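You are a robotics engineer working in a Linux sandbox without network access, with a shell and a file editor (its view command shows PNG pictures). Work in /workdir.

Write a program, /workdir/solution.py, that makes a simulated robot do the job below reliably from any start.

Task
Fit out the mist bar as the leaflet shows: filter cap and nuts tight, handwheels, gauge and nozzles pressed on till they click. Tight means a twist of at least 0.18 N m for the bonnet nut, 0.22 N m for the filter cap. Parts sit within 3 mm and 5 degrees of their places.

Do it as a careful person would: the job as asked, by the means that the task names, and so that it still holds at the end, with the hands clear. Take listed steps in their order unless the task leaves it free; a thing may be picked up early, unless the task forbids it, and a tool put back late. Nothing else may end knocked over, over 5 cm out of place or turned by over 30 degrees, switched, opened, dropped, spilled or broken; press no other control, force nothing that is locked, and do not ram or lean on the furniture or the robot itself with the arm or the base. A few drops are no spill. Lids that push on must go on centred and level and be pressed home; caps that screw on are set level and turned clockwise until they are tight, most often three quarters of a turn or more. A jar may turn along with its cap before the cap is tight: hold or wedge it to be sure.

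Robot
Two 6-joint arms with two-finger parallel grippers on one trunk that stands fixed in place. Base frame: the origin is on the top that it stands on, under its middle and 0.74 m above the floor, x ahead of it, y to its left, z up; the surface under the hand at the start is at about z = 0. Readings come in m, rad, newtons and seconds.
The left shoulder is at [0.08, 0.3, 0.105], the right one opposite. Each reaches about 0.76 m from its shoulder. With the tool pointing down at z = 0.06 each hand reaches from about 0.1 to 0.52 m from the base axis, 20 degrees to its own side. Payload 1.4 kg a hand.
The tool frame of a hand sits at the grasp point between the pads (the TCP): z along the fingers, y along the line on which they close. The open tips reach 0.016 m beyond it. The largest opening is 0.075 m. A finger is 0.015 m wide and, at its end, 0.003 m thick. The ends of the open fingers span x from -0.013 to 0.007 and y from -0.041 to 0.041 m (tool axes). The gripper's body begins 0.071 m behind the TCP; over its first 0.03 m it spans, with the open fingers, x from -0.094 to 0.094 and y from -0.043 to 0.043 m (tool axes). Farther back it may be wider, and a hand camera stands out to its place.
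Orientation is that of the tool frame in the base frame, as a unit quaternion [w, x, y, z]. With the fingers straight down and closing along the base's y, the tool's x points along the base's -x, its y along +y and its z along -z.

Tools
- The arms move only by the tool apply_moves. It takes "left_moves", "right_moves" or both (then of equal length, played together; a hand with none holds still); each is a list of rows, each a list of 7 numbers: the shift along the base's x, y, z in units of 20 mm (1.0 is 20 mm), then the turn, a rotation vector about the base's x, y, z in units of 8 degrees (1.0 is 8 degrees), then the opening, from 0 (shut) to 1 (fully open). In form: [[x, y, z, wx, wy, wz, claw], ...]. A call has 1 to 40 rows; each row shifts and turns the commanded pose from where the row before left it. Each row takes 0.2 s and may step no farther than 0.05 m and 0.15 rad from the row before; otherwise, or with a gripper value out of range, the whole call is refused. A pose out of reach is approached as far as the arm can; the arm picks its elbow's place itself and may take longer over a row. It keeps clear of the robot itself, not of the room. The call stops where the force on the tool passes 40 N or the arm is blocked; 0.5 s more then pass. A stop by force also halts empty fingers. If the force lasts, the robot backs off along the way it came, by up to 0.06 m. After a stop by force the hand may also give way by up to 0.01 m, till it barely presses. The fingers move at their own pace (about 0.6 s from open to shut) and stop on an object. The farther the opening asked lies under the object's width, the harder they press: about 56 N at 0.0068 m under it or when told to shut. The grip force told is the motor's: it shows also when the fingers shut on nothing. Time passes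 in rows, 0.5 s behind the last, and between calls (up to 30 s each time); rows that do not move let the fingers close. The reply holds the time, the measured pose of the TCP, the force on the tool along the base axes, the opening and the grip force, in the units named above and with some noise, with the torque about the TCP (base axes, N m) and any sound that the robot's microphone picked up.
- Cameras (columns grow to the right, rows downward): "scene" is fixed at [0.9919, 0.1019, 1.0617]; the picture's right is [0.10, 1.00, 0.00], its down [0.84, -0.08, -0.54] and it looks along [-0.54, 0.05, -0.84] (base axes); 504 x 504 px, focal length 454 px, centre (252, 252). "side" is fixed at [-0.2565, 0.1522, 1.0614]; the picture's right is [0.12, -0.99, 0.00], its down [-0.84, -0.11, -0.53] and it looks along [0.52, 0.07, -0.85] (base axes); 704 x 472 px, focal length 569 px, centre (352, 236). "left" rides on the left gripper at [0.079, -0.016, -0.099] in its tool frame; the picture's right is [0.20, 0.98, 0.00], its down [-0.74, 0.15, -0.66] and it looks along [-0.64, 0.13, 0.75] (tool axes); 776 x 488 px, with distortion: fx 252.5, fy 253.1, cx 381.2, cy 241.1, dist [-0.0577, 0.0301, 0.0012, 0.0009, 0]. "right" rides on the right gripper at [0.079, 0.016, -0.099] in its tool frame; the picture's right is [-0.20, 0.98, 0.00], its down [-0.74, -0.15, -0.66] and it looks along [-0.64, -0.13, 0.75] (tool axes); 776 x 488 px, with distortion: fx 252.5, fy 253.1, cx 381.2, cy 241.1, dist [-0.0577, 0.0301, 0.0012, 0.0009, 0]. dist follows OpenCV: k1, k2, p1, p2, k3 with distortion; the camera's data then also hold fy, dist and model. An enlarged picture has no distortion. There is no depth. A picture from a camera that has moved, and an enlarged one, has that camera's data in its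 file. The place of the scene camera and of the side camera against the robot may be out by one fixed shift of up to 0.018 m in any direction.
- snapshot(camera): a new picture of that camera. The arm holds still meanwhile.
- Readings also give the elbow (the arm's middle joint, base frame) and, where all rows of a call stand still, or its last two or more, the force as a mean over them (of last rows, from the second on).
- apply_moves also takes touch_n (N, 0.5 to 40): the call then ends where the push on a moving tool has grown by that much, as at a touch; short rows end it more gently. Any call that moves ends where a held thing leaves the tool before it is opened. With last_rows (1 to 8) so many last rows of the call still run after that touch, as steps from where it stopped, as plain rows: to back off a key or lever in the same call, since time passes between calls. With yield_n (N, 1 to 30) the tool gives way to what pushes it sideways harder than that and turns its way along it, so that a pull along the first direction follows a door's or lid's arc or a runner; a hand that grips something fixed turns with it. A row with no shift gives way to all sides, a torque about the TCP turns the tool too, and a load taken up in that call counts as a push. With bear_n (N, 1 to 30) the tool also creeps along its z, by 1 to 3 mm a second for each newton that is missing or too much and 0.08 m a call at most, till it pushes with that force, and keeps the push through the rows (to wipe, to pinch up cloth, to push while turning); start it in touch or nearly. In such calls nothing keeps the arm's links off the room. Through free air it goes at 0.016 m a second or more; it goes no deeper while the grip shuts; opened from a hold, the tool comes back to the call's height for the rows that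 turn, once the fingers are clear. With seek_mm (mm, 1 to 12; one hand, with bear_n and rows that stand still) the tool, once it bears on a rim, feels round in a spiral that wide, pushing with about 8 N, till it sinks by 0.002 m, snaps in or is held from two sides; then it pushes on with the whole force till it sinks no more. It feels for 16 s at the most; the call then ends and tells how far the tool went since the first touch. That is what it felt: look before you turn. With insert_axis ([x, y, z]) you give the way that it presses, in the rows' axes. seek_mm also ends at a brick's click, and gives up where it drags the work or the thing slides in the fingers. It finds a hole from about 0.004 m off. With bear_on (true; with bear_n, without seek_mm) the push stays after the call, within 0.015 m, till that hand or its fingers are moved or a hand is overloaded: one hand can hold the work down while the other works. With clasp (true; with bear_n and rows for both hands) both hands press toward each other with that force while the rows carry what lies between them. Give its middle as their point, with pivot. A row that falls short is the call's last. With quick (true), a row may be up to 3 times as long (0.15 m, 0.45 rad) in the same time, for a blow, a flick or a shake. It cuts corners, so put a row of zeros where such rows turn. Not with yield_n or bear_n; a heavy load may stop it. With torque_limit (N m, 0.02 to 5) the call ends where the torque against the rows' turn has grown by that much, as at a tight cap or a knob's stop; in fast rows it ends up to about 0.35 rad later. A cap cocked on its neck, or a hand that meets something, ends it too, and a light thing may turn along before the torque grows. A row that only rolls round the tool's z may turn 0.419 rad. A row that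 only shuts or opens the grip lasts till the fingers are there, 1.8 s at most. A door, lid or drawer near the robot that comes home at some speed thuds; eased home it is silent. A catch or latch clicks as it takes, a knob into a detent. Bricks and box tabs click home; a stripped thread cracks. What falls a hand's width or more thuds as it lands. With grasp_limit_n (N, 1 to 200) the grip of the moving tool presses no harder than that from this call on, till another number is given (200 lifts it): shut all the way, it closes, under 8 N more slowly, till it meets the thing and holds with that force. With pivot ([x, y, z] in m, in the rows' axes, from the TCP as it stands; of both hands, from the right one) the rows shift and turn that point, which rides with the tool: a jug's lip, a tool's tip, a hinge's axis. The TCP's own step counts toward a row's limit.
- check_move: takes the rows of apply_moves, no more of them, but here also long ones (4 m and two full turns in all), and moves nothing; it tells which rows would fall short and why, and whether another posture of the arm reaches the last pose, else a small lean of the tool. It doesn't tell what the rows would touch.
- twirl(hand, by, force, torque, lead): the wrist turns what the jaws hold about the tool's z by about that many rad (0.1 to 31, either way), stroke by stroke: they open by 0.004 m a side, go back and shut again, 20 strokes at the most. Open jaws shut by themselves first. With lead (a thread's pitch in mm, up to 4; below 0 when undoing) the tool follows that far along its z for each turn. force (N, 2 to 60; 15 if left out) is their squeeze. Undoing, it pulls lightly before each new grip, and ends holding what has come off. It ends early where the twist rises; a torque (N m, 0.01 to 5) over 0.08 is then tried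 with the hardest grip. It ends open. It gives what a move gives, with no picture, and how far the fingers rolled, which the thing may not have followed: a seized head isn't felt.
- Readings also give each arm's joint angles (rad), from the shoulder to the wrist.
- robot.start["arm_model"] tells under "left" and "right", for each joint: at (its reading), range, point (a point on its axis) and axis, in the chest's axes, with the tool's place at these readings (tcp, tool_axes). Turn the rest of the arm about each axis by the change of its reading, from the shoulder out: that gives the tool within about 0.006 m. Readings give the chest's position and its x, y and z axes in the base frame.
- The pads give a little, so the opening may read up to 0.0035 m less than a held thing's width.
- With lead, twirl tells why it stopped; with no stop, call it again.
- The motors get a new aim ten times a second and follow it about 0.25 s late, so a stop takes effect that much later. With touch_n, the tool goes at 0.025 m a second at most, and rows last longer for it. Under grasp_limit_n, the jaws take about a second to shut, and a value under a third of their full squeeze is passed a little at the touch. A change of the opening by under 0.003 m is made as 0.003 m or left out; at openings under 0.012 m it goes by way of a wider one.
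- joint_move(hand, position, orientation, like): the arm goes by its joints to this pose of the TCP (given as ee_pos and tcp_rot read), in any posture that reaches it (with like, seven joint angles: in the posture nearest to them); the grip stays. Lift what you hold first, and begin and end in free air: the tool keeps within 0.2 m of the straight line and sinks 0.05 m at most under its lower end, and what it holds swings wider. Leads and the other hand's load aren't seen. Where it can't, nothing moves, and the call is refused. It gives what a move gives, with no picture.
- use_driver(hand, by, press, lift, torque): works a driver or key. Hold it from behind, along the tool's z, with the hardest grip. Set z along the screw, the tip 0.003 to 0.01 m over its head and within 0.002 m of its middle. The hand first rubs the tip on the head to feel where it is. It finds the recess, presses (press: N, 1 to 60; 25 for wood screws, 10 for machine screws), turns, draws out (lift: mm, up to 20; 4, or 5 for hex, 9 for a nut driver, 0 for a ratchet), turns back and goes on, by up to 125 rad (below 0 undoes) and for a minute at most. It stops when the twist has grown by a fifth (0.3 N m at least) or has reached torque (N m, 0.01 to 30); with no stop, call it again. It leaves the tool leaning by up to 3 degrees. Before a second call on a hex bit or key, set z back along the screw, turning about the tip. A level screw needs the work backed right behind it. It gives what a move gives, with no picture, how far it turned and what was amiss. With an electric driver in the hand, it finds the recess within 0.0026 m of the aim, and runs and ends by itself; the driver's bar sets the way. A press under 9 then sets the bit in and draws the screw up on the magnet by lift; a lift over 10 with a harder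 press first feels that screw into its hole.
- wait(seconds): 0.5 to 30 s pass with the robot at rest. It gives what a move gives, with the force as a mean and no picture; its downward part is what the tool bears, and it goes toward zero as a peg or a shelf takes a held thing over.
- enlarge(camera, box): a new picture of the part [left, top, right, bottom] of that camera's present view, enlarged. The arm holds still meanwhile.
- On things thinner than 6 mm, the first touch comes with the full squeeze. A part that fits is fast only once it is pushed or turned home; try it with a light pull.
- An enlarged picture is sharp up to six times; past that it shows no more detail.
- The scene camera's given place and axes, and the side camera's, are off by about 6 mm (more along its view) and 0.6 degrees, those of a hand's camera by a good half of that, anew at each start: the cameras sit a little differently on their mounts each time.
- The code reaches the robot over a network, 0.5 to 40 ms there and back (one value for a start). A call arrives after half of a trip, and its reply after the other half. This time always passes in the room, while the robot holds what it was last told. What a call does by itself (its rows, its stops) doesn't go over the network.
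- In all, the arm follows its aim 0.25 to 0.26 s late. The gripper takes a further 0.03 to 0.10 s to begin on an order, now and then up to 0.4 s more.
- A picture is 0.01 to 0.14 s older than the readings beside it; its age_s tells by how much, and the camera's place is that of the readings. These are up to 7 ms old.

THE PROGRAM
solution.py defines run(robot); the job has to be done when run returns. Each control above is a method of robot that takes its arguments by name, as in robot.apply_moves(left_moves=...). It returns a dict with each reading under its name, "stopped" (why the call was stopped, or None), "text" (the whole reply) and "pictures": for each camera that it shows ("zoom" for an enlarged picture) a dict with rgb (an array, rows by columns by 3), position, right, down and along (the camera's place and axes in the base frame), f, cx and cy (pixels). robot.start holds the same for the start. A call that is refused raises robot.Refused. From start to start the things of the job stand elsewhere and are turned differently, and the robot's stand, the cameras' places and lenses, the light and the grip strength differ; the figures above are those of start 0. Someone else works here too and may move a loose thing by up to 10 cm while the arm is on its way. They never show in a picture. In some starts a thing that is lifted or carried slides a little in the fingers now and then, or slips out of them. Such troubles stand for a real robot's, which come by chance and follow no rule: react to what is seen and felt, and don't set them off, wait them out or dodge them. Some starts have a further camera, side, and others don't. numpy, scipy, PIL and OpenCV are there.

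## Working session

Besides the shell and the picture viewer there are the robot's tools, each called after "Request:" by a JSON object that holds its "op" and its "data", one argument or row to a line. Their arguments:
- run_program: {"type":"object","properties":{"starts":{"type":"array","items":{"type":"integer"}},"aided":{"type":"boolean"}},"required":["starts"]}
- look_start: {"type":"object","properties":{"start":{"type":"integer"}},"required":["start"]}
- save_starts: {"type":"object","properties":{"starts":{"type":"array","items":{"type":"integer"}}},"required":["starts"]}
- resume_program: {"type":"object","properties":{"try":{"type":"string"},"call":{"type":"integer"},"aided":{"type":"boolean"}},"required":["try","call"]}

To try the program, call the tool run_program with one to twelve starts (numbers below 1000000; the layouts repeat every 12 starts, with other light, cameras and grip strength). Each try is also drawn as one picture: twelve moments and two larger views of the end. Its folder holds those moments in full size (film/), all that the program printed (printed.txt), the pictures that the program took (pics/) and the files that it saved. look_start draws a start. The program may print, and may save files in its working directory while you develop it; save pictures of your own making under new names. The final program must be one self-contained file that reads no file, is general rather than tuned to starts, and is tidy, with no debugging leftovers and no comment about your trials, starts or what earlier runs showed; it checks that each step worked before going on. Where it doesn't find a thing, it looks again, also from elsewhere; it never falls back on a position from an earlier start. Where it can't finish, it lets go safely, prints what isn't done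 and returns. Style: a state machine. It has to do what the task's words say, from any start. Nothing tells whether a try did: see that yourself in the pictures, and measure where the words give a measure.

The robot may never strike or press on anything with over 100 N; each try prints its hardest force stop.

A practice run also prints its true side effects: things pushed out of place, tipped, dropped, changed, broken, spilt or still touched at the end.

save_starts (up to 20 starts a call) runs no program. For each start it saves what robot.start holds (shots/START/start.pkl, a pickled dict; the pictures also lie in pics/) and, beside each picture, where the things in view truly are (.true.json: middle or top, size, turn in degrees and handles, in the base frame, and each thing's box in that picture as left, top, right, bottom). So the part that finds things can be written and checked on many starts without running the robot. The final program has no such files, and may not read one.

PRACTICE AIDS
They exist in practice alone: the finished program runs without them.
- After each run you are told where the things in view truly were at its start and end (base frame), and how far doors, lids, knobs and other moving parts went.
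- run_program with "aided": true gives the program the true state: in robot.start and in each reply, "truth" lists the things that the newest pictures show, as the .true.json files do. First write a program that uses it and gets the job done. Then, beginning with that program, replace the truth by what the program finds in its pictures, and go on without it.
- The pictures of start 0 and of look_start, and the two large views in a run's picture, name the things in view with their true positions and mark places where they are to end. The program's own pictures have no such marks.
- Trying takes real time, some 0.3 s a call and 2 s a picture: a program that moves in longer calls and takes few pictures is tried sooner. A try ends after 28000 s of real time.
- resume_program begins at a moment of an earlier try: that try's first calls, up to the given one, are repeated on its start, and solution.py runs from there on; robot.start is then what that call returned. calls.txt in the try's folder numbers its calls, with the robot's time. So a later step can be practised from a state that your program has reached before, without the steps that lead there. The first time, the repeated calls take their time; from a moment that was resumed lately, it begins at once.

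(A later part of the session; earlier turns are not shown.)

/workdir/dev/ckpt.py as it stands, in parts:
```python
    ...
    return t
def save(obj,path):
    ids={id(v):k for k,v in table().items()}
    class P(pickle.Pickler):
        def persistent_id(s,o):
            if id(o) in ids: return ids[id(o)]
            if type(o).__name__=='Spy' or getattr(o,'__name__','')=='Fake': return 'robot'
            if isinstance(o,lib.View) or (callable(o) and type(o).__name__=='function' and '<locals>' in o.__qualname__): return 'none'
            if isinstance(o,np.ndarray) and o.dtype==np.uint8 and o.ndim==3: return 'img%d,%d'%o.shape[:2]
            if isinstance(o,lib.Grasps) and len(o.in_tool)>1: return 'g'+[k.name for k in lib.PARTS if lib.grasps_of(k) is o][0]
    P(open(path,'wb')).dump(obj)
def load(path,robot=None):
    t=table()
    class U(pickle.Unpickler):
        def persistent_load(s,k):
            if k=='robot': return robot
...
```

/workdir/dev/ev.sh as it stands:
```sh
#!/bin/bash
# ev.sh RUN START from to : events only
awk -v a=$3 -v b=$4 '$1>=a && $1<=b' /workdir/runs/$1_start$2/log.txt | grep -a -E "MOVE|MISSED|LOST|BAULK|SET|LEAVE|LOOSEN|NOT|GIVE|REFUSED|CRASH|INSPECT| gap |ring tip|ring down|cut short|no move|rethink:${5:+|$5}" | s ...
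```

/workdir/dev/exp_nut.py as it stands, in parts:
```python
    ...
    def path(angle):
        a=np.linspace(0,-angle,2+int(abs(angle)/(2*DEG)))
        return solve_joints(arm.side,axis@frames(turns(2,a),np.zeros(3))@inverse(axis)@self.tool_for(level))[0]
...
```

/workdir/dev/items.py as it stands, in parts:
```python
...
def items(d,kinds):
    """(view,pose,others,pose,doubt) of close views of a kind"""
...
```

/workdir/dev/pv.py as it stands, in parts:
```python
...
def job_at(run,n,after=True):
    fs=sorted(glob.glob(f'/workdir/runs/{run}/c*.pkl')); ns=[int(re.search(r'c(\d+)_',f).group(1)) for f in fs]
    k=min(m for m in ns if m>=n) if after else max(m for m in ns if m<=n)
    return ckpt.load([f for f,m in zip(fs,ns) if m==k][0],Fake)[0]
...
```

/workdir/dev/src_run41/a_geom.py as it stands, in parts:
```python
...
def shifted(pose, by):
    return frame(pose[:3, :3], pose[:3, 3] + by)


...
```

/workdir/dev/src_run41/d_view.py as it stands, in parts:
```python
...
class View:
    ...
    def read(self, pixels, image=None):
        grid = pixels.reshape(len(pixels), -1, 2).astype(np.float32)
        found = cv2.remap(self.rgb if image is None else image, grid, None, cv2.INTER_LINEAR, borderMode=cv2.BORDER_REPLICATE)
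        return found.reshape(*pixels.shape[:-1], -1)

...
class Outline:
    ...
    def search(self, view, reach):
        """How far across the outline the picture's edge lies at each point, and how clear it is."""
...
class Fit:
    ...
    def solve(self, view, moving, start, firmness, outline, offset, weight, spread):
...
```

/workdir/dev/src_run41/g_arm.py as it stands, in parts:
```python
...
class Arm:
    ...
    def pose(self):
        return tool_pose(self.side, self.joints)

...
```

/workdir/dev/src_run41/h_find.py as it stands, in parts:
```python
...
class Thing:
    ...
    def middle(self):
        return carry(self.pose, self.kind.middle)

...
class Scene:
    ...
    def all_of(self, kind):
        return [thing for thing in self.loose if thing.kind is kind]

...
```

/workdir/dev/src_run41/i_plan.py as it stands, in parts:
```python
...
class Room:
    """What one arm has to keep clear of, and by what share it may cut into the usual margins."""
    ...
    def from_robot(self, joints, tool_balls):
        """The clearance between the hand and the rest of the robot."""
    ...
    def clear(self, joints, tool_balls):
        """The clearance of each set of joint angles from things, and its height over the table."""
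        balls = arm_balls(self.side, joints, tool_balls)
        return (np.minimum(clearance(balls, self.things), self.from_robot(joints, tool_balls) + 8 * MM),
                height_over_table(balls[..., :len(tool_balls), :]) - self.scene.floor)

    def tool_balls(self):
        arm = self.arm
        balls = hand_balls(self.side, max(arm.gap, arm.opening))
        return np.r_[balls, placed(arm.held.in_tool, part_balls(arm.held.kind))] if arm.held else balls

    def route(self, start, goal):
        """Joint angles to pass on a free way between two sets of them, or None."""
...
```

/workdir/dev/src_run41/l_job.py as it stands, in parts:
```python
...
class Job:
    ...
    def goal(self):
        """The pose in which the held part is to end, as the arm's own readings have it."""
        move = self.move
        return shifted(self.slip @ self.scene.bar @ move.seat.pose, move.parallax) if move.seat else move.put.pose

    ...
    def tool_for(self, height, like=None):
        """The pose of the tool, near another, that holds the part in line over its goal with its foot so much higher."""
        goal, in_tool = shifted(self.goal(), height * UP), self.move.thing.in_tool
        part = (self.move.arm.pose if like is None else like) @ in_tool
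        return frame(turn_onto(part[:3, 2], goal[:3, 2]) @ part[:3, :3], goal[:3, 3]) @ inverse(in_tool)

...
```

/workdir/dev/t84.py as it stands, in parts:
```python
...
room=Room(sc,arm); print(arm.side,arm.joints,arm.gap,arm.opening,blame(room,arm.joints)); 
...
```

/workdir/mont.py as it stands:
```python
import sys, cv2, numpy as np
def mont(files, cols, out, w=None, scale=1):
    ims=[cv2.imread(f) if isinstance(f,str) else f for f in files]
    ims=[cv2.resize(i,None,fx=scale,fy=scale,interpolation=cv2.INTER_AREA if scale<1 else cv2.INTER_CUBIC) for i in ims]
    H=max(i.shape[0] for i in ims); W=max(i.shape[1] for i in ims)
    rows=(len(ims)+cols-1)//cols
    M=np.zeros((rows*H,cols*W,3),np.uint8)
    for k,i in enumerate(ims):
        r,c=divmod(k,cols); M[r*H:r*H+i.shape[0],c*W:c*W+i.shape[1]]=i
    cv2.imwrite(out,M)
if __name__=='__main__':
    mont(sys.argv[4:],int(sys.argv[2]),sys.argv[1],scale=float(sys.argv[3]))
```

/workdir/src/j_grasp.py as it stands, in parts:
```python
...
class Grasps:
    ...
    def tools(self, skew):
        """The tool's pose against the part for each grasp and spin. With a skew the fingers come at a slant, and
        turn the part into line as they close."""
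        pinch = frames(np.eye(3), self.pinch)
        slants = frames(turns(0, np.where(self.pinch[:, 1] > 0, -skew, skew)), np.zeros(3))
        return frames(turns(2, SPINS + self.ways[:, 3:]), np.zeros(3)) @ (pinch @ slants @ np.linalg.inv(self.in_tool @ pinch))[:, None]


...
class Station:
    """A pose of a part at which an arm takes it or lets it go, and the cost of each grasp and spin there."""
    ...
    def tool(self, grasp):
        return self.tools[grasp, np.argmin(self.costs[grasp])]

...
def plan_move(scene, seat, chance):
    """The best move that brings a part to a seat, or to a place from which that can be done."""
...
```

```bash
cd /workdir/runs; rm -f 018_*/c*.pkl 034_*/c*.pkl 035_*/c*.pkl 036_*/c*.pkl
mkdir -p /tmp/keep; python - <<'E'
import glob,re,os
keep={17:[(0,70),(282,282),(905,905),(1039,1039)],20:[(1036,1036)],22:[(308,308)],14:[(1070,1100)],19:[(530,600),(1145,1175),(1265,1280)],23:[(1265,1285)]}
for s in range(12,24):
    first=sorted(glob.glob(f'037_start{s}/c*_choose.pkl'))[0]
    for f in glob.glob(f'037_start{s}/c*.pkl'):
        n=int(re.search(r'/c(\d+)_',f).group(1))
        if f!=first and not any(a<=n<=b for a,b in keep.get(s,[])): os.remove(f)
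E
cd ../dev; python - <<'E'
s=open('ckpt.py').read()
s=s.replace("if isinstance(o,lib.Grasps) and len(o.in_tool)>1: return 'g'+[k.name for k in lib.PARTS if lib.grasps_of(k) is o][0]","""if isinstance(o,lib.Grasps) and len(o.in_tool)>1:
                for k in lib.PARTS:
                    if lib.grasps_of(k) is o: return 'g'+k.name
        def reducer_override(s,o):
            if isinstance(o,lib.Station): return station,({k:v for k,v in o.__dict__.items() if k not in('tools','arm')},),{'arm':o.arm}
            return NotImplemented""")
s=s.replace("def save(","""def station(d):
    o=lib.Station.__new__(lib.Station); o.__dict__.update(d); o.tools=o.pose@o.grasps.tools(o.skew); return o
def save(""")
open('ckpt.py','w').write(s)
E
python - <<'E'
from pv import *
job=job_at('037_start17',905); sc=job.scene; t=sc.all_of(job.seat.kind)[0]; t.pose=shifted(t.pose,(t.level-t.middle[2])*UP)
job.move=plan_move(sc,job.seat,job.chance); ckpt.save((job,'x',1),'/tmp/x.pkl'); print(os.path.getsize('/tmp/x.pkl'))
j2=ckpt.load('/tmp/x.pkl',Fake)[0]; print(np.abs(j2.move.pick.tools-job.move.pick.tools).max(),j2.move.pick.arm is j2.move.arm,j2.move.put.grasps is j2.move.pick.grasps)
E
df -h . | tail -1
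```

```text
216162
/dev/vda        252G  8.7G   73G  11% /Traceback (most recent call last):
  File "<stdin>", line 4, in <module>
  File "/workdir/dev/ckpt.py", line 35, in load
    return U(open(path,'rb')).load()
           ~~~~~~~~~~~~~~~~~~~~~~~^^
  File "/workdir/dev/ckpt.py", line 10, in station
    o=lib.Station.__new__(lib.Station); o.__dict__.update(d); o.tools=o.pose@o.grasps.tools(o.skew); return o
                                                                             ~~~~~~~~~~~~~~^^^^^^^^
  File "/workdir/src/j_grasp.py", line 64, in tools
    return frames(turns(2, SPINS + self.ways[:, 3:]), np.zeros(3)) @ (pinch @ slants @ np.linalg.inv(self.in_tool @ pinch))[:, None]
                                   ^^^^^^^^^
AttributeError: 'Grasps' object has no attribute 'ways'
```

```bash
cd /workdir/dev; sed -i "s/o.__dict__.update(d); o.tools/o.__dict__.update(d); o.grasps.__dict__.setdefault('ways',np.zeros((1,4))); o.tools/" ckpt.py; python - <<'E'
from pv import *
j2=ckpt.load('/tmp/x.pkl',Fake)[0]; print(j2.move.pick.tools.shape,j2.move.pick.arm is j2.move.arm,j2.move.put.grasps is j2.move.pick.grasps, j2.move.pick.least)
E
cat ../solution.py
```

```text
(51, 36, 4, 4) True True 7.983441150422413
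import sys; sys.path.insert(0,'/workdir/dev')
from drive import *
def run(robot): drive(robot,stop=lambda job,name: DBG.spy.t>4000)
```

Request:
{"op": "run_program", "data": {
  "starts": [24,25,26,27,28,29,30,31,32,33,34,35],
  "aided": true
}}

```text
start 24: the program ran to its end; ended at 2787 s after 1438 calls; force stops 0; side effects: none; picture: runs/041_start24/film.png
truly, at the start (base frame, m): valve cartridge middle [0.51, 0.036, 0.029], turned -9.0 degrees; valve cartridge middle [0.272, 0.087, 0.029], turned 44.0 degrees; valve cartridge middle [0.351, -0.147, 0.029], turned -65.0 degrees; valve cartridge middle [0.368, -0.069, 0.029], turned 32.0 degrees; filter screen middle [0.367, 0.513, 0.031], turned -134.0 degrees; sealing ring middle [0.75, 0.312, 0.031], turned -146.0 degrees; bonnet nut middle [0.292, 0.164, 0.008], turned -31.0 degrees; red handwheel middle [0.285, 0.283, 0.008], turned 165.0 degrees; blue mist nozzle middle [0.189, 0.042, 0.009], turned 128.0 degrees; bonnet nut middle [0.221, 0.127, 0.008], turned 142.0 degrees; red handwheel middle [0.522, 0.398, 0.008], turned 20.0 degrees; orange mist nozzle middle [0.415, -0.02, 0.009], turned -139.0 degrees; bonnet nut middle [0.155, -0.032, 0.008], turned -79.0 degrees; red handwheel middle [0.428, 0.277, 0.008], turned 141.0 degrees; orange mist nozzle middle [0.22, -0.012, 0.009], turned -20.0 degrees; bonnet nut middle [0.136, 0.209, 0.008], turned 161.0 degrees
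truly, at the end (base frame, m): valve cartridge middle [0.368, 0.085, 0.069], turned -139.0 degrees; valve cartridge middle [0.417, 0.134, 0.069], turned -148.0 degrees; valve cartridge middle [0.318, 0.035, 0.069], turned -115.0 degrees; valve cartridge middle [0.467, 0.183, 0.069], turned 62.0 degrees; filter screen middle [0.562, 0.279, 0.071], turned 135.0 degrees; sealing ring middle [0.564, 0.279, 0.081], turned -145.0 degrees; bonnet nut middle [0.467, 0.184, 0.065], turned 6.0 degrees; red handwheel middle [0.467, 0.183, 0.096], turned 165.0 degrees; blue mist nozzle middle [0.514, 0.137, 0.075], turned -81.0 degrees; bonnet nut middle [0.417, 0.134, 0.065], turned -63.0 degrees; red handwheel middle [0.368, 0.085, 0.096], turned -20.0 degrees; orange mist nozzle middle [0.457, -0.29, 0.011], turned -11.0 degrees; bonnet nut middle [0.368, 0.085, 0.065], turned -96.0 degrees; red handwheel middle [0.318, 0.035, 0.096], turned -80.0 degrees; orange mist nozzle middle [0.464, 0.087, 0.075], turned 121.0 degrees; bonnet nut middle [0.318, 0.035, 0.065], turned 163.0 degrees
Not done: sealing ring, filter cap, orange nozzle

start 25: the program ran to its end; ended at 2608 s after 1398 calls; force stops 0; side effects: none; picture: runs/041_start25/film.png
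truly, at the start (base frame, m): valve cartridge middle [0.2, -0.006, 0.029], turned -45.0 degrees; valve cartridge middle [0.048, 0.174, 0.029], turned 9.0 degrees; valve cartridge middle [0.561, -0.036, 0.029], turned 59.0 degrees; valve cartridge middle [0.462, 0.116, 0.029], turned 135.0 degrees; filter screen middle [0.453, 0.348, 0.031], turned -111.0 degrees; sealing ring middle [0.364, 0.656, 0.031], turned -108.0 degrees; bonnet nut middle [0.107, 0.502, 0.008], turned -53.0 degrees; red handwheel middle [0.152, 0.436, 0.008], turned -156.0 degrees; blue mist nozzle middle [0.432, 0.266, 0.009], turned 8.0 degrees; bonnet nut middle [0.154, 0.345, 0.008], turned 50.0 degrees; red handwheel middle [0.433, 0.192, 0.008], turned 68.0 degrees; orange mist nozzle middle [0.349, -0.174, 0.009], turned -1.0 degrees; bonnet nut middle [0.19, 0.06, 0.008], turned -3.0 degrees; red handwheel middle [0.143, 0.269, 0.008], turned 159.0 degrees; orange mist nozzle middle [0.485, -0.005, 0.009], turned -147.0 degrees; bonnet nut middle [0.219, 0.204, 0.008], turned -130.0 degrees
truly, at the end (base frame, m): valve cartridge middle [0.3, 0.22, 0.069], turned 26.0 degrees; valve cartridge middle [0.3, 0.29, 0.069], turned -160.0 degrees; valve cartridge middle [0.3, 0.36, 0.069], turned 147.0 degrees; valve cartridge middle [0.3, 0.15, 0.069], turned 154.0 degrees; filter screen middle [0.301, 0.496, 0.071], turned -171.0 degrees; sealing ring middle [0.3, 0.494, 0.069], turned 143.0 degrees; bonnet nut middle [0.3, 0.15, 0.065], turned 39.0 degrees; red handwheel middle [0.3, 0.22, 0.096], turned -176.0 degrees; blue mist nozzle middle [0.366, 0.36, 0.075], turned 46.0 degrees; bonnet nut middle [0.3, 0.29, 0.065], turned 49.0 degrees; red handwheel middle [0.3, 0.36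, 0.096], turned -122.0 degrees; orange mist nozzle middle [0.365, 0.22, 0.075], turned -51.0 degrees; bonnet nut middle [0.3, 0.36, 0.065], turned 30.0 degrees; red handwheel middle [0.3, 0.29, 0.096], turned 100.0 degrees; orange mist nozzle middle [0.366, 0.29, 0.075], turned -99.0 degrees; bonnet nut middle [0.3, 0.22, 0.065], turned 45.0 degrees
All parts are fitted.

start 26: the program ran to its end; ended at 2609 s after 1388 calls; force stops 0; side effects: none; picture: runs/041_start26/film.png
truly, at the start (base frame, m): valve cartridge middle [0.284, 0.063, 0.029], turned -126.0 degrees; valve cartridge middle [0.319, 0.256, 0.029], turned 96.0 degrees; valve cartridge middle [0.162, 0.28, 0.029], turned -30.0 degrees; valve cartridge middle [0.335, -0.136, 0.029], turned 169.0 degrees; filter screen middle [0.408, 0.315, 0.031], turned 56.0 degrees; sealing ring middle [0.799, 0.322, 0.031], turned -110.0 degrees; bonnet nut middle [0.478, 0.099, 0.008], turned 24.0 degrees; red handwheel middle [0.223, 0.31, 0.008], turned -119.0 degrees; blue mist nozzle middle [0.208, 0.2, 0.009], turned -161.0 degrees; bonnet nut middle [0.339, 0.377, 0.008], turned 104.0 degrees; red handwheel middle [0.526, 0.422, 0.008], turned 2.0 degrees; orange mist nozzle middle [0.138, 0.074, 0.009], turned -78.0 degrees; bonnet nut middle [0.133, 0.228, 0.008], turned -44.0 degrees; red handwheel middle [0.441, 0.507, 0.008], turned -172.0 degrees; orange mist nozzle middle [0.236, 0.094, 0.009], turned 88.0 degrees; bonnet nut middle [0.316, -0.247, 0.008], turned 138.0 degrees
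truly, at the end (base frame, m): valve cartridge middle [0.417, 0.205, 0.069], turned 34.0 degrees; valve cartridge middle [0.467, 0.255, 0.069], turned 25.0 degrees; valve cartridge middle [0.318, 0.107, 0.069], turned 168.0 degrees; valve cartridge middle [0.368, 0.156, 0.069], turned -112.0 degrees; filter screen middle [0.562, 0.35, 0.071], turned -114.0 degrees; sealing ring middle [0.561, 0.35, 0.069], turned -81.0 degrees; bonnet nut middle [0.417, 0.205, 0.065], turned 94.0 degrees; red handwheel middle [0.417, 0.205, 0.096], turned -120.0 degrees; blue mist nozzle middle [0.514, 0.207, 0.075], turned -140.0 degrees; bonnet nut middle [0.467, 0.255, 0.065], turned 21.0 degrees; red handwheel middle [0.368, 0.156, 0.096], turned 161.0 degrees; orange mist nozzle middle [0.414, 0.109, 0.075], turned 51.0 degrees; bonnet nut middle [0.368, 0.156, 0.065], turned 5.0 degrees; red handwheel middle [0.467, 0.255, 0.096], turned 117.0 degrees; orange mist nozzle middle [0.464, 0.159, 0.075], turned -110.0 degrees; bonnet nut middle [0.318, 0.106, 0.065], turned 178.0 degrees
All parts are fitted.

start 27: the program ran to its end; ended at 2503 s after 1339 calls; force stops 0; side effects: none; picture: runs/041_start27/film.png
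truly, at the start (base frame, m): valve cartridge middle [0.494, -0.529, 0.029], turned 173.0 degrees; valve cartridge middle [0.34, -0.651, 0.029], turned 0.0 degrees; valve cartridge middle [0.314, -0.561, 0.029], turned -149.0 degrees; valve cartridge middle [0.25, -0.559, 0.029], turned -121.0 degrees; filter screen middle [0.571, -0.01, 0.031], turned 50.0 degrees; sealing ring middle [0.433, -0.03, 0.031], turned -88.0 degrees; bonnet nut middle [0.348, -0.049, 0.008], turned -43.0 degrees; red handwheel middle [0.11, -0.456, 0.008], turned 112.0 degrees; blue mist nozzle middle [0.278, -0.413, 0.014], turned -180.0 degrees; bonnet nut middle [0.122, -0.169, 0.008], turned -6.0 degrees; red handwheel middle [0.148, -0.039, 0.008], turned -177.0 degrees; orange mist nozzle middle [0.467, -0.401, 0.009], turned 25.0 degrees; bonnet nut middle [0.274, -0.634, 0.008], turned 93.0 degrees; red handwheel middle [0.242, -0.271, 0.008], turned 74.0 degrees; orange mist nozzle middle [0.133, -0.583, 0.009], turned -20.0 degrees; bonnet nut middle [0.566, -0.681, 0.008], turned -5.0 degrees
truly, at the end (base frame, m): valve cartridge middle [0.35, -0.29, 0.069], turned 92.0 degrees; valve cartridge middle [0.35, -0.43, 0.069], turned 109.0 degrees; valve cartridge middle [0.35, -0.36, 0.07], turned 0.0 degrees; valve cartridge middle [0.35, -0.5, 0.069], turned 38.0 degrees; filter screen middle [0.35, -0.154, 0.071], turned 11.0 degrees; sealing ring middle [0.351, -0.156, 0.069], turned -118.0 degrees; bonnet nut middle [0.35, -0.5, 0.065], turned 8.0 degrees; red handwheel middle [0.35, -0.29, 0.096], turned 152.0 degrees; blue mist nozzle middle [0.416, -0.501, 0.075], turned 85.0 degrees; bonnet nut middle [0.35, -0.43, 0.065], turned -53.0 degrees; red handwheel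 middle [0.35, -0.36, 0.096], turned -137.0 degrees; orange mist nozzle middle [0.416, -0.36, 0.075], turned -33.0 degrees; bonnet nut middle [0.35, -0.36, 0.065], turned 71.0 degrees; red handwheel middle [0.35, -0.43, 0.096], turned 34.0 degrees; orange mist nozzle middle [0.417, -0.429, 0.075], turned -146.0 degrees; bonnet nut middle [0.35, -0.29, 0.065], turned 82.0 degrees
All parts are fitted.

start 28: the program ran to its end; ended at 2490 s after 1323 calls; force stops 0; side effects: none; picture: runs/041_start28/film.png
truly, at the start (base frame, m): valve cartridge middle [0.202, -0.336, 0.029], turned 117.0 degrees; valve cartridge middle [0.501, -0.397, 0.029], turned -178.0 degrees; valve cartridge middle [0.535, -0.657, 0.029], turned 101.0 degrees; valve cartridge middle [0.301, -0.402, 0.029], turned 169.0 degrees; filter screen middle [0.413, 0.181, 0.031], turned 62.0 degrees; sealing ring middle [0.489, 0.089, 0.031], turned -86.0 degrees; bonnet nut middle [0.143, -0.137, 0.008], turned 55.0 degrees; red handwheel middle [0.393, 0.063, 0.008], turned -86.0 degrees; blue mist nozzle middle [0.506, -0.546, 0.009], turned -3.0 degrees; bonnet nut middle [0.494, -0.301, 0.008], turned 102.0 degrees; red handwheel middle [0.252, -0.146, 0.008], turned -125.0 degrees; orange mist nozzle middle [0.546, -0.707, 0.009], turned 1.0 degrees; bonnet nut middle [0.126, -0.425, 0.008], turned -139.0 degrees; red handwheel middle [0.135, 0.032, 0.008], turned 37.0 degrees; orange mist nozzle middle [0.546, -0.538, 0.009], turned 85.0 degrees; bonnet nut middle [0.266, -0.531, 0.008], turned -1.0 degrees
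truly, at the end (base frame, m): valve cartridge middle [0.35, -0.261, 0.069], turned -83.0 degrees; valve cartridge middle [0.35, -0.19, 0.069], turned -119.0 degrees; valve cartridge middle [0.35, -0.33, 0.069], turned 161.0 degrees; valve cartridge middle [0.35, -0.4, 0.069], turned 9.0 degrees; filter screen middle [0.35, -0.055, 0.071], turned 2.0 degrees; sealing ring middle [0.35, -0.055, 0.069], turned 145.0 degrees; bonnet nut middle [0.35, -0.4, 0.065], turned -21.0 degrees; red handwheel middle [0.35, -0.33, 0.096], turned -137.0 degrees; blue mist nozzle middle [0.416, -0.19, 0.075], turned 95.0 degrees; bonnet nut middle [0.35, -0.33, 0.065], turned 88.0 degrees; red handwheel middle [0.35, -0.4, 0.096], turned -155.0 degrees; orange mist nozzle middle [0.416, -0.26, 0.075], turned -81.0 degrees; bonnet nut middle [0.35, -0.26, 0.065], turned -27.0 degrees; red handwheel middle [0.35, -0.261, 0.096], turned 77.0 degrees; orange mist nozzle middle [0.416, -0.33, 0.076], turned 174.0 degrees; bonnet nut middle [0.35, -0.19, 0.065], turned 67.0 degrees
All parts are fitted.

start 29: the program ran to its end; ended at 2496 s after 1345 calls; force stops 0; side effects: none; picture: runs/041_start29/film.png
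truly, at the start (base frame, m): valve cartridge middle [0.827, -0.26, 0.029], turned -66.0 degrees; valve cartridge middle [0.784, -0.233, 0.029], turned -40.0 degrees; valve cartridge middle [0.622, -0.259, 0.029], turned 180.0 degrees; valve cartridge middle [0.58, -0.438, 0.029], turned -50.0 degrees; filter screen middle [0.364, 0.257, 0.031], turned 72.0 degrees; sealing ring middle [0.175, 0.059, 0.031], turned -45.0 degrees; bonnet nut middle [0.31, -0.515, 0.008], turned 113.0 degrees; red handwheel middle [0.204, -0.199, 0.008], turned 28.0 degrees; blue mist nozzle middle [0.397, -0.565, 0.009], turned -48.0 degrees; bonnet nut middle [0.364, -0.368, 0.008], turned 94.0 degrees; red handwheel middle [0.341, -0.277, 0.008], turned -55.0 degrees; orange mist nozzle middle [0.75, -0.285, 0.009], turned -4.0 degrees; bonnet nut middle [0.405, -0.311, 0.008], turned 47.0 degrees; red handwheel middle [0.261, -0.239, 0.008], turned -106.0 degrees; orange mist nozzle middle [0.652, -0.519, 0.009], turned 55.0 degrees; bonnet nut middle [0.42, -0.471, 0.008], turned 13.0 degrees
truly, at the end (base frame, m): valve cartridge middle [0.817, -0.221, 0.012], turned -23.0 degrees; valve cartridge middle [0.431, -0.22, 0.069], turned 34.0 degrees; valve cartridge middle [0.481, -0.269, 0.069], turned -121.0 degrees; valve cartridge middle [0.53, -0.319, 0.069], turned -11.0 degrees; filter screen middle [0.287, -0.075, 0.071], turned -67.0 degrees; sealing ring middle [0.287, -0.073, 0.069], turned 117.0 degrees; bonnet nut middle [0.53, -0.318, 0.065], turned 154.0 degrees; red handwheel middle [0.53, -0.319, 0.096], turned 27.0 degrees; blue mist nozzle middle [0.429, -0.123, 0.075], turned -161.0 degrees; bonnet nut middle [0.431, -0.219, 0.065], turned -113.0 degrees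; red handwheel middle [0.481, -0.269, 0.096], turned -125.0 degrees; orange mist nozzle middle [0.528, -0.222, 0.075], turned 9.0 degrees; bonnet nut middle [0.405, -0.311, 0.008], turned 47.0 degrees; red handwheel middle [0.431, -0.22, 0.096], turned 144.0 degrees; orange mist nozzle middle [0.478, -0.173, 0.075], turned 117.0 degrees; bonnet nut middle [0.481, -0.269, 0.065], turned 115.0 degrees
Not done: cartridge, bonnet nut, handwheel

start 30: the program ran to its end; ended at 2630 s after 1391 calls; force stops 0; side effects: none; picture: runs/041_start30/film.png
truly, at the start (base frame, m): valve cartridge middle [0.599, -0.626, 0.029], turned -43.0 degrees; valve cartridge middle [0.284, -0.382, 0.029], turned -150.0 degrees; valve cartridge middle [0.33, -0.638, 0.029], turned 156.0 degrees; valve cartridge middle [0.484, -0.582, 0.029], turned -95.0 degrees; filter screen middle [0.513, -0.147, 0.031], turned -178.0 degrees; sealing ring middle [0.459, 0.061, 0.031], turned -103.0 degrees; bonnet nut middle [0.256, -0.275, 0.008], turned 88.0 degrees; red handwheel middle [0.143, -0.08, 0.008], turned -80.0 degrees; blue mist nozzle middle [0.139, -0.43, 0.009], turned -106.0 degrees; bonnet nut middle [0.204, -0.087, 0.008], turned -101.0 degrees; red handwheel middle [0.261, -0.189, 0.008], turned 118.0 degrees; orange mist nozzle middle [0.577, -0.509, 0.009], turned 42.0 degrees; bonnet nut middle [0.257, -0.462, 0.008], turned 171.0 degrees; red handwheel middle [0.184, -0.204, 0.008], turned -121.0 degrees; orange mist nozzle middle [0.463, -0.364, 0.009], turned -81.0 degrees; bonnet nut middle [0.214, -0.549, 0.008], turned -21.0 degrees
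truly, at the end (base frame, m): valve cartridge middle [0.35, -0.33, 0.069], turned -39.0 degrees; valve cartridge middle [0.35, -0.19, 0.069], turned -129.0 degrees; valve cartridge middle [0.35, -0.4, 0.069], turned -5.0 degrees; valve cartridge middle [0.35, -0.26, 0.069], turned -96.0 degrees; filter screen middle [0.349, -0.054, 0.071], turned 132.0 degrees; sealing ring middle [0.351, -0.055, 0.069], turned -140.0 degrees; bonnet nut middle [0.35, -0.19, 0.065], turned -82.0 degrees; red handwheel middle [0.35, -0.33, 0.096], turned 67.0 degrees; blue mist nozzle middle [0.416, -0.19, 0.075], turned -79.0 degrees; bonnet nut middle [0.35, -0.4, 0.065], turned -68.0 degrees; red handwheel middle [0.35, -0.26, 0.096], turned -42.0 degrees; orange mist nozzle middle [0.416, -0.26, 0.075], turned -177.0 degrees; bonnet nut middle [0.35, -0.26, 0.065], turned -25.0 degrees; red handwheel middle [0.35, -0.19, 0.096], turned 28.0 degrees; orange mist nozzle middle [0.416, -0.33, 0.075], turned 18.0 degrees; bonnet nut middle [0.35, -0.33, 0.065], turned 144.0 degrees
All parts are fitted.

start 31: the program ran to its end; ended at 2720 s after 1485 calls; force stops 0; side effects: none; picture: runs/041_start31/film.png
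truly, at the start (base frame, m): valve cartridge middle [0.101, -0.128, 0.029], turned -15.0 degrees; valve cartridge middle [0.154, 0.329, 0.029], turned 69.0 degrees; valve cartridge middle [0.193, -0.214, 0.029], turned -123.0 degrees; valve cartridge middle [0.071, 0.05, 0.029], turned 124.0 degrees; filter screen middle [0.618, 0.424, 0.031], turned -125.0 degrees; sealing ring middle [0.759, 0.355, 0.031], turned -121.0 degrees; bonnet nut middle [0.29, 0.309, 0.008], turned -180.0 degrees; red handwheel middle [0.377, 0.292, 0.008], turned -45.0 degrees; blue mist nozzle middle [0.262, 0.088, 0.009], turned -128.0 degrees; bonnet nut middle [0.367, 0.387, 0.008], turned 121.0 degrees; red handwheel middle [0.485, 0.459, 0.008], turned -150.0 degrees; orange mist nozzle middle [0.386, -0.136, 0.009], turned 38.0 degrees; bonnet nut middle [0.163, 0.17, 0.008], turned 61.0 degrees; red handwheel middle [0.418, 0.344, 0.008], turned -175.0 degrees; orange mist nozzle middle [0.327, -0.131, 0.009], turned -177.0 degrees; bonnet nut middle [0.165, 0.253, 0.008], turned 30.0 degrees
truly, at the end (base frame, m): valve cartridge middle [0.467, 0.254, 0.07], turned -55.0 degrees; valve cartridge middle [0.417, 0.205, 0.069], turned -112.0 degrees; valve cartridge middle [0.318, 0.106, 0.069], turned -84.0 degrees; valve cartridge middle [0.367, 0.156, 0.069], turned 3.0 degrees; filter screen middle [0.562, 0.351, 0.071], turned -154.0 degrees; sealing ring middle [0.563, 0.349, 0.069], turned -24.0 degrees; bonnet nut middle [0.467, 0.255, 0.065], turned -173.0 degrees; red handwheel middle [0.417, 0.205, 0.096], turned 125.0 degrees; blue mist nozzle middle [0.513, 0.209, 0.075], turned -142.0 degrees; bonnet nut middle [0.318, 0.106, 0.065], turned 135.0 degrees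; red handwheel middle [0.467, 0.254, 0.096], turned 170.0 degrees; orange mist nozzle middle [0.414, 0.109, 0.075], turned 92.0 degrees; bonnet nut middle [0.417, 0.205, 0.065], turned 7.0 degrees; red handwheel middle [0.367, 0.156, 0.096], turned -15.0 degrees; orange mist nozzle middle [0.463, 0.159, 0.075], turned -61.0 degrees; bonnet nut middle [0.368, 0.156, 0.065], turned 64.0 degrees
All parts are fitted.

start 32: the program ran to its end; ended at 2643 s after 1446 calls; force stops 0; side effects: none; picture: runs/041_start32/film.png
truly, at the start (base frame, m): valve cartridge middle [0.222, -0.463, 0.029], turned 147.0 degrees; valve cartridge middle [0.096, -0.535, 0.029], turned 169.0 degrees; valve cartridge middle [0.26, -0.598, 0.029], turned -17.0 degrees; valve cartridge middle [0.444, -0.808, 0.029], turned 102.0 degrees; filter screen middle [0.472, -0.162, 0.031], turned 75.0 degrees; sealing ring middle [0.424, -0.023, 0.031], turned -98.0 degrees; bonnet nut middle [0.273, -0.335, 0.008], turned -163.0 degrees; red handwheel middle [0.15, 0.012, 0.008], turned 20.0 degrees; blue mist nozzle middle [0.478, -0.469, 0.009], turned -60.0 degrees; bonnet nut middle [0.177, -0.358, 0.008], turned -7.0 degrees; red handwheel middle [0.487, -0.244, 0.008], turned 141.0 degrees; orange mist nozzle middle [0.495, -0.737, 0.009], turned -95.0 degrees; bonnet nut middle [0.568, -0.614, 0.008], turned -163.0 degrees; red handwheel middle [0.298, 0.086, 0.008], turned 86.0 degrees; orange mist nozzle middle [0.584, -0.718, 0.009], turned 173.0 degrees; bonnet nut middle [0.167, -0.58, 0.008], turned 122.0 degrees
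truly, at the end (base frame, m): valve cartridge middle [0.35, -0.43, 0.069], turned 75.0 degrees; valve cartridge middle [0.35, -0.5, 0.069], turned -91.0 degrees; valve cartridge middle [0.349, -0.36, 0.069], turned 144.0 degrees; valve cartridge middle [0.35, -0.29, 0.069], turned 164.0 degrees; filter screen middle [0.35, -0.156, 0.071], turned 6.0 degrees; sealing ring middle [0.35, -0.154, 0.069], turned -68.0 degrees; bonnet nut middle [0.35, -0.5, 0.065], turned 31.0 degrees; red handwheel middle [0.35, -0.5, 0.096], turned 99.0 degrees; blue mist nozzle middle [0.417, -0.289, 0.075], turned -160.0 degrees; bonnet nut middle [0.35, -0.36, 0.065], turned 48.0 degrees; red handwheel middle [0.35, -0.43, 0.096], turned -60.0 degrees; orange mist nozzle middle [0.416, -0.431, 0.075], turned 147.0 degrees; bonnet nut middle [0.35, -0.29, 0.065], turned -97.0 degrees; red handwheel middle [0.349, -0.36, 0.096], turned -45.0 degrees; orange mist nozzle middle [0.416, -0.36, 0.075], turned -154.0 degrees; bonnet nut middle [0.35, -0.43, 0.065], turned 164.0 degrees
All parts are fitted.

start 33: the program ran to its end; ended at 2595 s after 1343 calls; force stops 0; side effects: none; picture: runs/041_start33/film.png
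truly, at the start (base frame, m): valve cartridge middle [0.384, -0.153, 0.029], turned -43.0 degrees; valve cartridge middle [0.394, 0.234, 0.029], turned 125.0 degrees; valve cartridge middle [0.082, 0.158, 0.029], turned -159.0 degrees; valve cartridge middle [0.365, -0.301, 0.029], turned 148.0 degrees; filter screen middle [0.558, 0.094, 0.031], turned 51.0 degrees; sealing ring middle [0.798, 0.234, 0.031], turned -120.0 degrees; bonnet nut middle [0.518, 0.035, 0.008], turned -80.0 degrees; red handwheel middle [0.476, 0.441, 0.008], turned -150.0 degrees; blue mist nozzle middle [0.408, -0.029, 0.009], turned -63.0 degrees; bonnet nut middle [0.417, 0.299, 0.008], turned 157.0 degrees; red handwheel middle [0.348, 0.345, 0.008], turned 79.0 degrees; orange mist nozzle middle [0.148, 0.053, 0.009], turned 142.0 degrees; bonnet nut middle [0.212, 0.102, 0.008], turned -9.0 degrees; red handwheel middle [0.324, 0.17, 0.008], turned -31.0 degrees; orange mist nozzle middle [0.231, 0.018, 0.04], turned 116.0 degrees; bonnet nut middle [0.314, 0.277, 0.008], turned 45.0 degrees
truly, at the end (base frame, m): valve cartridge middle [0.368, 0.085, 0.069], turned -34.0 degrees; valve cartridge middle [0.467, 0.184, 0.07], turned 154.0 degrees; valve cartridge middle [0.417, 0.134, 0.069], turned -170.0 degrees; valve cartridge middle [0.318, 0.035, 0.069], turned -168.0 degrees; filter screen middle [0.562, 0.28, 0.071], turned 139.0 degrees; sealing ring middle [0.561, 0.279, 0.069], turned -91.0 degrees; bonnet nut middle [0.318, 0.035, 0.065], turned -47.0 degrees; red handwheel middle [0.368, 0.085, 0.096], turned 161.0 degrees; blue mist nozzle middle [0.365, -0.012, 0.075], turned -174.0 degrees; bonnet nut middle [0.467, 0.184, 0.065], turned 164.0 degrees;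 red handwheel middle [0.467, 0.184, 0.096], turned -32.0 degrees; orange mist nozzle middle [0.415, 0.038, 0.075], turned 110.0 degrees; bonnet nut middle [0.368, 0.085, 0.065], turned 56.0 degrees; red handwheel middle [0.417, 0.134, 0.096], turned -170.0 degrees; orange mist nozzle middle [0.464, 0.087, 0.075], turned 26.0 degrees; bonnet nut middle [0.417, 0.134, 0.065], turned 66.0 degrees
All parts are fitted.

start 34: the program ran to its end; ended at 2669 s after 1407 calls; force stops 0; side effects: none; picture: runs/041_start34/film.png
truly, at the start (base frame, m): valve cartridge middle [0.7, -0.412, 0.029], turned 56.0 degrees; valve cartridge middle [0.752, -0.185, 0.029], turned -97.0 degrees; valve cartridge middle [0.652, -0.185, 0.029], turned 162.0 degrees; valve cartridge middle [0.526, -0.428, 0.029], turned 13.0 degrees; filter screen middle [0.226, -0.071, 0.031], turned 14.0 degrees; sealing ring middle [0.288, 0.163, 0.031], turned -32.0 degrees; bonnet nut middle [0.377, -0.192, 0.008], turned 129.0 degrees; red handwheel middle [0.222, -0.195, 0.008], turned -174.0 degrees; blue mist nozzle middle [0.575, -0.105, 0.009], turned -24.0 degrees; bonnet nut middle [0.441, -0.462, 0.008], turned 90.0 degrees; red handwheel middle [0.394, -0.349, 0.008], turned 123.0 degrees; orange mist nozzle middle [0.573, -0.479, 0.009], turned 163.0 degrees; bonnet nut middle [0.455, -0.314, 0.008], turned -30.0 degrees; red handwheel middle [0.151, -0.025, 0.008], turned -7.0 degrees; orange mist nozzle middle [0.578, -0.319, 0.009], turned -126.0 degrees; bonnet nut middle [0.285, -0.288, 0.008], turned -156.0 degrees
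truly, at the end (base frame, m): valve cartridge middle [0.431, -0.149, 0.069], turned 46.0 degrees; valve cartridge middle [0.381, -0.099, 0.069], turned -46.0 degrees; valve cartridge middle [0.481, -0.198, 0.069], turned -157.0 degrees; valve cartridge middle [0.53, -0.247, 0.069], turned 93.0 degrees; filter screen middle [0.285, -0.003, 0.071], turned -47.0 degrees; sealing ring middle [0.287, -0.003, 0.069], turned -94.0 degrees; bonnet nut middle [0.382, -0.099, 0.065], turned 63.0 degrees; red handwheel middle [0.53, -0.247, 0.096], turned -144.0 degrees; blue mist nozzle middle [0.429, -0.053, 0.075], turned -157.0 degrees; bonnet nut middle [0.431, -0.148, 0.065], turned -179.0 degrees; red handwheel middle [0.431, -0.149, 0.096], turned -115.0 degrees; orange mist nozzle middle [0.478, -0.102, 0.075], turned 141.0 degrees; bonnet nut middle [0.53, -0.247, 0.065], turned 4.0 degrees; red handwheel middle [0.381, -0.099, 0.096], turned 23.0 degrees; orange mist nozzle middle [0.527, -0.152, 0.075], turned 163.0 degrees; bonnet nut middle [0.481, -0.198, 0.065], turned -31.0 degrees
All parts are fitted.

start 35: the program ran to its end; ended at 2775 s after 1507 calls; force stops 0; side effects: none; picture: runs/041_start35/film.png
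truly, at the start (base frame, m): valve cartridge middle [0.347, -0.313, 0.029], turned 34.0 degrees; valve cartridge middle [0.522, -0.421, 0.029], turned 149.0 degrees; valve cartridge middle [0.802, -0.44, 0.029], turned -35.0 degrees; valve cartridge middle [0.682, -0.376, 0.029], turned 36.0 degrees; filter screen middle [0.234, 0.168, 0.031], turned -73.0 degrees; sealing ring middle [0.186, 0.042, 0.031], turned -46.0 degrees; bonnet nut middle [0.294, -0.46, 0.008], turned 163.0 degrees; red handwheel middle [0.182, -0.299, 0.008], turned -64.0 degrees; blue mist nozzle middle [0.543, -0.333, 0.009], turned -66.0 degrees; bonnet nut middle [0.314, -0.543, 0.008], turned 20.0 degrees; red handwheel middle [0.207, -0.211, 0.008], turned 20.0 degrees; orange mist nozzle middle [0.66, -0.264, 0.009], turned -159.0 degrees; bonnet nut middle [0.297, -0.354, 0.008], turned -164.0 degrees; orange mist nozzle middle [0.442, -0.403, 0.009], turned -78.0 degrees; bonnet nut middle [0.463, -0.161, 0.008], turned 66.0 degrees; red handwheel middle [0.14, 0.201, 0.008], turned 85.0 degrees
truly, at the end (base frame, m): valve cartridge middle [0.41, -0.269, 0.069], turned -137.0 degrees; valve cartridge middle [0.46, -0.318, 0.07], turned -171.0 degrees; valve cartridge middle [0.311, -0.17, 0.069], turned -25.0 degrees; valve cartridge middle [0.36, -0.219, 0.069], turned 78.0 degrees; sealing ring middle [0.216, -0.075, 0.069], turned -81.0 degrees; bonnet nut middle [0.361, -0.219, 0.065], turned 28.0 degrees; red handwheel middle [0.46, -0.318, 0.096], turned 87.0 degrees; blue mist nozzle middle [0.358, -0.124, 0.075], turned 154.0 degrees; bonnet nut middle [0.41, -0.269, 0.065], turned -158.0 degrees; red handwheel middle [0.41, -0.269, 0.096], turned 110.0 degrees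; orange mist nozzle middle [0.408, -0.173, 0.075], turned 98.0 degrees; bonnet nut middle [0.46, -0.318, 0.065], turned -79.0 degrees; red handwheel middle [0.36, -0.219, 0.096], turned 141.0 degrees; orange mist nozzle middle [0.457, -0.222, 0.075], turned -179.0 degrees; bonnet nut middle [0.311, -0.17, 0.065], turned 37.0 degrees; red handwheel middle [0.311, -0.17, 0.096], turned 5.0 degrees
All parts are fitted.
```

```bash
cd /workdir/dev
for s in $(seq 24 35); do echo -n "$s: "; grep -a -o -E "MISSED|LOST|BAULK|SET ASIDE|LEAVE|LOOSEN|NOT THERE|GIVE UP|REFUSED|CRASH|NO WAY|cut short|no move|RESCUE|> back_off|> retake|> press_ring|> rethink|> search" ../runs/041_start$s/log.txt | sort | uniq -c | awk '{$1=$1; printf "%s, ", $0}'; echo; done; ./ev.sh 041 24 0 420 | head -50
```

```text
24: 33 > rethink, 35 > search, 29 BAULK, 2 GIVE UP, 1 LEAVE, 1 LOOSEN, 5 NOT THERE, 6 SET ASIDE, 35 no move, 
25: 2 > back_off, 1 > retake, 1 > rethink, 1 BAULK, 15 NO WAY, 1 cut short, 
26: 17 > rethink, 9 BAULK, 1 SET ASIDE, 
27: 1 > back_off, 6 > rethink, 1 NOT THERE, 1 SET ASIDE, 
28: 1 > back_off, 9 > rethink, 6 BAULK, 1 SET ASIDE, 
29: 2 > back_off, 23 > rethink, 17 > search, 19 BAULK, 1 GIVE UP, 2 MISSED, 1 NOT THERE, 1 RESCUE, 3 SET ASIDE, 17 no move, 
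30: 6 > rethink, 6 > search, 1 BAULK, 1 LOST, 2 MISSED, 4 NOT THERE, 2 cut short, 6 no move, 
31: 2 > back_off, 9 > rethink, 3 BAULK, 1 LEAVE, 1 LOOSEN, 1 MISSED, 5 NO WAY, 1 NOT THERE, 1 SET ASIDE, 1 cut short, 
32: 3 > back_off, 5 > rethink, 2 NOT THERE, 1 cut short, 
33: 18 > rethink, 1 > search, 11 BAULK, 1 MISSED, 2 NOT THERE, 2 SET ASIDE, 1 cut short, 1 no move, 
34: 9 > rethink, 7 BAULK, 3 MISSED, 4 NOT THERE, 2 SET ASIDE, 1 cut short, 
35: 30 > rethink, 27 BAULK, 2 LEAVE, 2 LOOSEN, 1 MISSED, 10 NO WAY, 1 NOT THERE, 8 SET ASIDE, 
69 MOVE filter screen [371 514 31. ] left tilt 22 cost 2 seat [-135.  0. 40]
81 gap 30 width 30 [0. 0. 0. 0. -0. -0.]
83 BAULK
83 rethink: cost 1 8.39
83 BAULK
83 rethink: cost 2 9.16
83 BAULK
83 rethink: cost 5 10.6
83 BAULK
83 rethink: cost 7 13
83 BAULK
83 rethink: cost 8 15.4
83 SET ASIDE
95 MOVE filter screen [295 463 31. ] left tilt 37 cost 3 seat [-135.  0. 40]
104 gap 30 width 30 [-0. 0. -0. 0 0 -0. ]
106 BAULK
106 rethink: cost 2 9.74
106 BAULK
106 rethink: cost 6 10.6
106 BAULK
106 rethink: cost 7 14.8
142 INSPECT filter screen felt True seen True [0 -0 0] [0 0] TRUE [ 1. -2.] z[ 40. 102.] yaw 135 tilt 0
142 MOVE sealing ring [751 309 31. ] left tilt 57 cost 10 seat [-135.  0. 66]
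158 ring tip [1. -0 -2] moved [0 0 0]
160 gap 4 width 4 [0 -0. 0 0. -1 -0]
162 rethink: cost 3 12.8
168 rethink: cost inf 11.9
168 SET ASIDE
168 LEAVE
172 LOOSEN
173 NOT THERE
177 no move for sealing ring []
218 GIVE UP ['sealing ring', 'filter cap']
218 MOVE cartridge [274. 86 29. ] left tilt 7 cost 0 seat [0. 0. 40]
229 gap 10 width 11 [-0 -0 -0. -0. 0. -0]
231 BAULK
231 rethink: cost 1 8.14
231 BAULK
231 rethink: cost 1 9.04
231 BAULK
231 rethink: cost 2 9.31
231 BAULK
231 rethink: cost 3 10.9
231 BAULK
231 rethink: cost 5 11.6
231 SET ASIDE
244 MOVE cartridge [369 -71 29. ] left tilt -7 cost 2 seat [0. 0. 40]
256 gap 10 width 11 [-0 -0 0 -0 -0 -0]
282 INSPECT cartridge felt True seen True [0 0 -0] [-0 -0] TRUE [ 2. -1.] z[41. 99.] yaw 63 tilt 1
282 MOVE cartridge [309 375 29. ] left tilt 7 cost 0 seat [70. 0. 40]
```

```bash
cd /workdir/dev; cat t84.py | head -30; cat > t97.py <<'E'
"""why bring baulks: RUN start:call ..."""
from pv import *
for a in sys.argv[2:]:
    s,n=a.split(':'); job=ckpt.load(f'/workdir/runs/{sys.argv[1]}_start{s}/c{int(n):04d}_bring.pkl',Fake)[0]; sc,move=job.scene,job.move; arm=move.arm
    job.slip=np.eye(4); lift=(move.put.pose-job.goal())[2,3]+move.put.rise-3*MM; tool=job.tool_for(lift,move.put.tool(move.grasp)); q,ins=arm.solve(tool); room=Room(sc,arm); balls=room.tool_balls()
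    ends=np.array([arm.joints,q]); print(a,move.thing.kind.name,'inside %.2f'%ins,'clear',(np.array(room.clear(ends,balls)).T*1e3).round().tolist(),'robot',(room.from_robot(ends,balls)*1e3).round(),ends.round(2).tolist(),'route',room.route(arm.joints,q) is not None)
E
for s in 26 28 29 33 34 35; do echo -n "$s: "; grep -a BAULK ../runs/041_start$s/log.txt | cut -d' ' -f1 | uniq -c | awk '{printf "%s(%s) ",$2,$1}'; echo; done; python t97.py 041 24:83 24:106 24:231
```

```text
from pv import *
job=ckpt.load('/workdir/runs/037_start15/c1000_approach.pkl',Fake)[0]; sc=job.scene; arm=job.move.arm
def blame(room,q):
    tb=room.tool_balls(); A=arm_balls(room.side,q,tb); D=np.array([o.distance(A[:,:3])-A[:,3] for o in room.things]); i,j=np.unravel_index(D.argmin(),D.shape)
    return (D.min()*1e3).round(1),'obst',(room.things[i].pose[:3,3]*1e3).round(),(room.things[i].half*1e3).round(),'ball',j,len(tb),'robot',room.from_robot(q[None],tb)*1e3
room=Room(sc,arm); print(arm.side,arm.joints,arm.gap,arm.opening,blame(room,arm.joints)); 
arm.opening=job.move.pick.opening; print(arm.opening,blame(room,arm.joints))
q=arm.solve(arm.raised(job.move.pick.tool(job.move.grasp),RISE))[0]; print(q,blame(room,q)); print(room.route(arm.joints,q), room.route(arm.joints,PARKED), room.route(PARKED,q))
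for k in range(1,12): print(k,blame(room,arm.joints-[0,.02*k,0,0,0,0]))
print(sc.other(arm).joints)
26: 72(5) 101(2) 199(1) 1364(1) 
28: 75(5) 186(1) 
29: 118(5) 246(1) 603(1) 707(5) 951(1) 1153(4) 1178(2) 
33: 71(4) 97(2) 1291(5) 
34: 511(1) 624(5) 966(1) 
35: 984(1) 985(1) 986(1) 987(1) 988(1) 989(1) 990(1) 991(1) 992(1) 993(1) 994(1) 995(1) 996(1) 997(1) 1021(1) 1022(1) 1023(1) 1024(1) 1025(2) 1026(1) 1027(1) 1028(1) 1029(1) 1030(1) 1031(1) 1032(1) 
24:83 filter screen inside 0.56 clear [[30.0, 35.0], [30.0, 32.0]] robot [50. 50.] [[0.54, 0.42, 1.38, 1.35, -0.39, -1.56], [0.64, -0.1, 2.01, 0.92, 0.21, 0.61]] route True
24:106 filter screen inside 0.59 clear [[30.0, 35.0], [9.0, 95.0]] robot [50. 50.] [[0.85, 0.11, 1.82, 1.33, 0.63, 1.76], [0.01, 0.5, 1.13, 0.89, 0.23, 0.28]] route True
24:231 cartridge inside 0.32 clear [[30.0, 35.0], [30.0, 32.0]] robot [50. 50.] [[-0.82, 0.16, 1.79, 1.08, 0.05, 0.4], [0.39, -0.02, 2.0, 1.16, -0.11, -1.53]] route True
```

```bash
cd /workdir/dev; sed -i 's/_bring.pkl/_baulk.pkl/' t97.py; python t97.py 041 24:83 24:106 24:231 26:72 28:75 29:118 29:707 29:1153 33:71 33:1291 34:624 35:990 35:1025
```

```text
24:83 filter screen inside -0.34 clear [[30.0, 35.0], [-3.0, 83.0]] robot [50. 50.] [[0.54, 0.42, 1.38, 1.35, -0.39, -1.56], [-0.07, 0.98, 0.24, 1.62, -0.22, -0.56]] route True
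24:106 filter screen inside -0.21 clear [[30.0, 35.0], [7.0, 92.0]] robot [50. 50.] [[0.85, 0.11, 1.82, 1.33, 0.63, 1.76], [-0.17, 0.99, 0.24, 1.65, -0.6, -1.14]] route True
24:231 cartridge inside -0.05 clear [[30.0, 35.0], [9.0, 75.0]] robot [50. 50.] [[-0.82, 0.16, 1.79, 1.08, 0.05, 0.4], [-0.33, 0.67, 0.91, 1.53, 0.1, 1.24]] route True
26:72 filter screen inside -0.22 clear [[30.0, 34.0], [7.0, 92.0]] robot [50. 50.] [[-0.04, 0.21, 1.67, 1.16, -0.38, -1.23], [0.13, 0.96, 0.24, 1.58, 0.17, 0.45]] route True
28:75 filter screen inside -0.30 clear [[30.0, 34.0], [5.0, 91.0]] robot [50. 50.] [[-0.33, 0.36, 1.47, 1.07, 0.01, 0.02], [-0.88, 0.95, 0.24, 1.7, 0.0, -0.01]] route True
29:118 filter screen inside -0.07 clear [[30.0, 33.0], [9.0, 95.0]] robot [50. 50.] [[-0.15, 0.1, 1.8, 1.02, -0.09, -0.32], [-1.03, 0.73, 0.65, 1.53, -0.09, -0.32]] route True
29:707 bonnet nut inside -0.07 clear [[30.0, 33.0], [10.0, 108.0]] robot [50. 50.] [[-0.3, 0.19, 1.89, 1.1, 0.12, 1.8], [0.08, 0.78, 0.72, 1.57, -0.02, -0.27]] route True
29:1153 orange nozzle inside -0.04 clear [[30.0, 38.0], [9.0, 59.0]] robot [50. 50.] [[-0.35, 0.8, 0.77, 1.35, 0.21, 0.85], [0.15, 0.92, 0.45, 1.53, -0.05, -0.19]] route True
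33:71 filter screen inside -0.22 clear [[30.0, 29.0], [6.0, 92.0]] robot [50. 50.] [[-0.38, 0.85, 0.73, 1.11, 0.04, 0.14], [-0.01, 0.95, 0.24, 1.59, 0.17, 0.49]] route True
33:1291 blue nozzle inside -0.05 clear [[30.0, 36.0], [9.0, 59.0]] robot [50. 50.] [[0.12, 0.16, 1.72, 1.16, -0.05, -0.4], [-0.73, 0.72, 0.82, 1.57, -0.1, -1.26]] route True
34:624 bonnet nut inside -0.18 clear [[30.0, 32.0], [10.0, 108.0]] robot [50. 50.] [[-0.45, 0.61, 1.3, 1.16, 0.1, 0.94], [0.24, 0.91, 0.5, 1.67, -0.01, -0.11]] route True
35:990 handwheel inside 0.29 clear [[25.0, 44.0], [30.0, 32.0]] robot [17. 50.] [[2.26, 0.01, 2.07, 1.06, 0.51, 1.57], [-0.4, 0.15, 1.96, 1.12, 0.5, 1.71]] route True
35:1025 handwheel inside -0.05 clear [[14.0, 43.0], [30.0, 33.0]] robot [ 6. 50.] [[2.19, -0.01, 2.08, 1.03, 0.4, 1.49], [-0.73, 1.12, 0.4, 1.56, -0.41, -1.41]] route True
```

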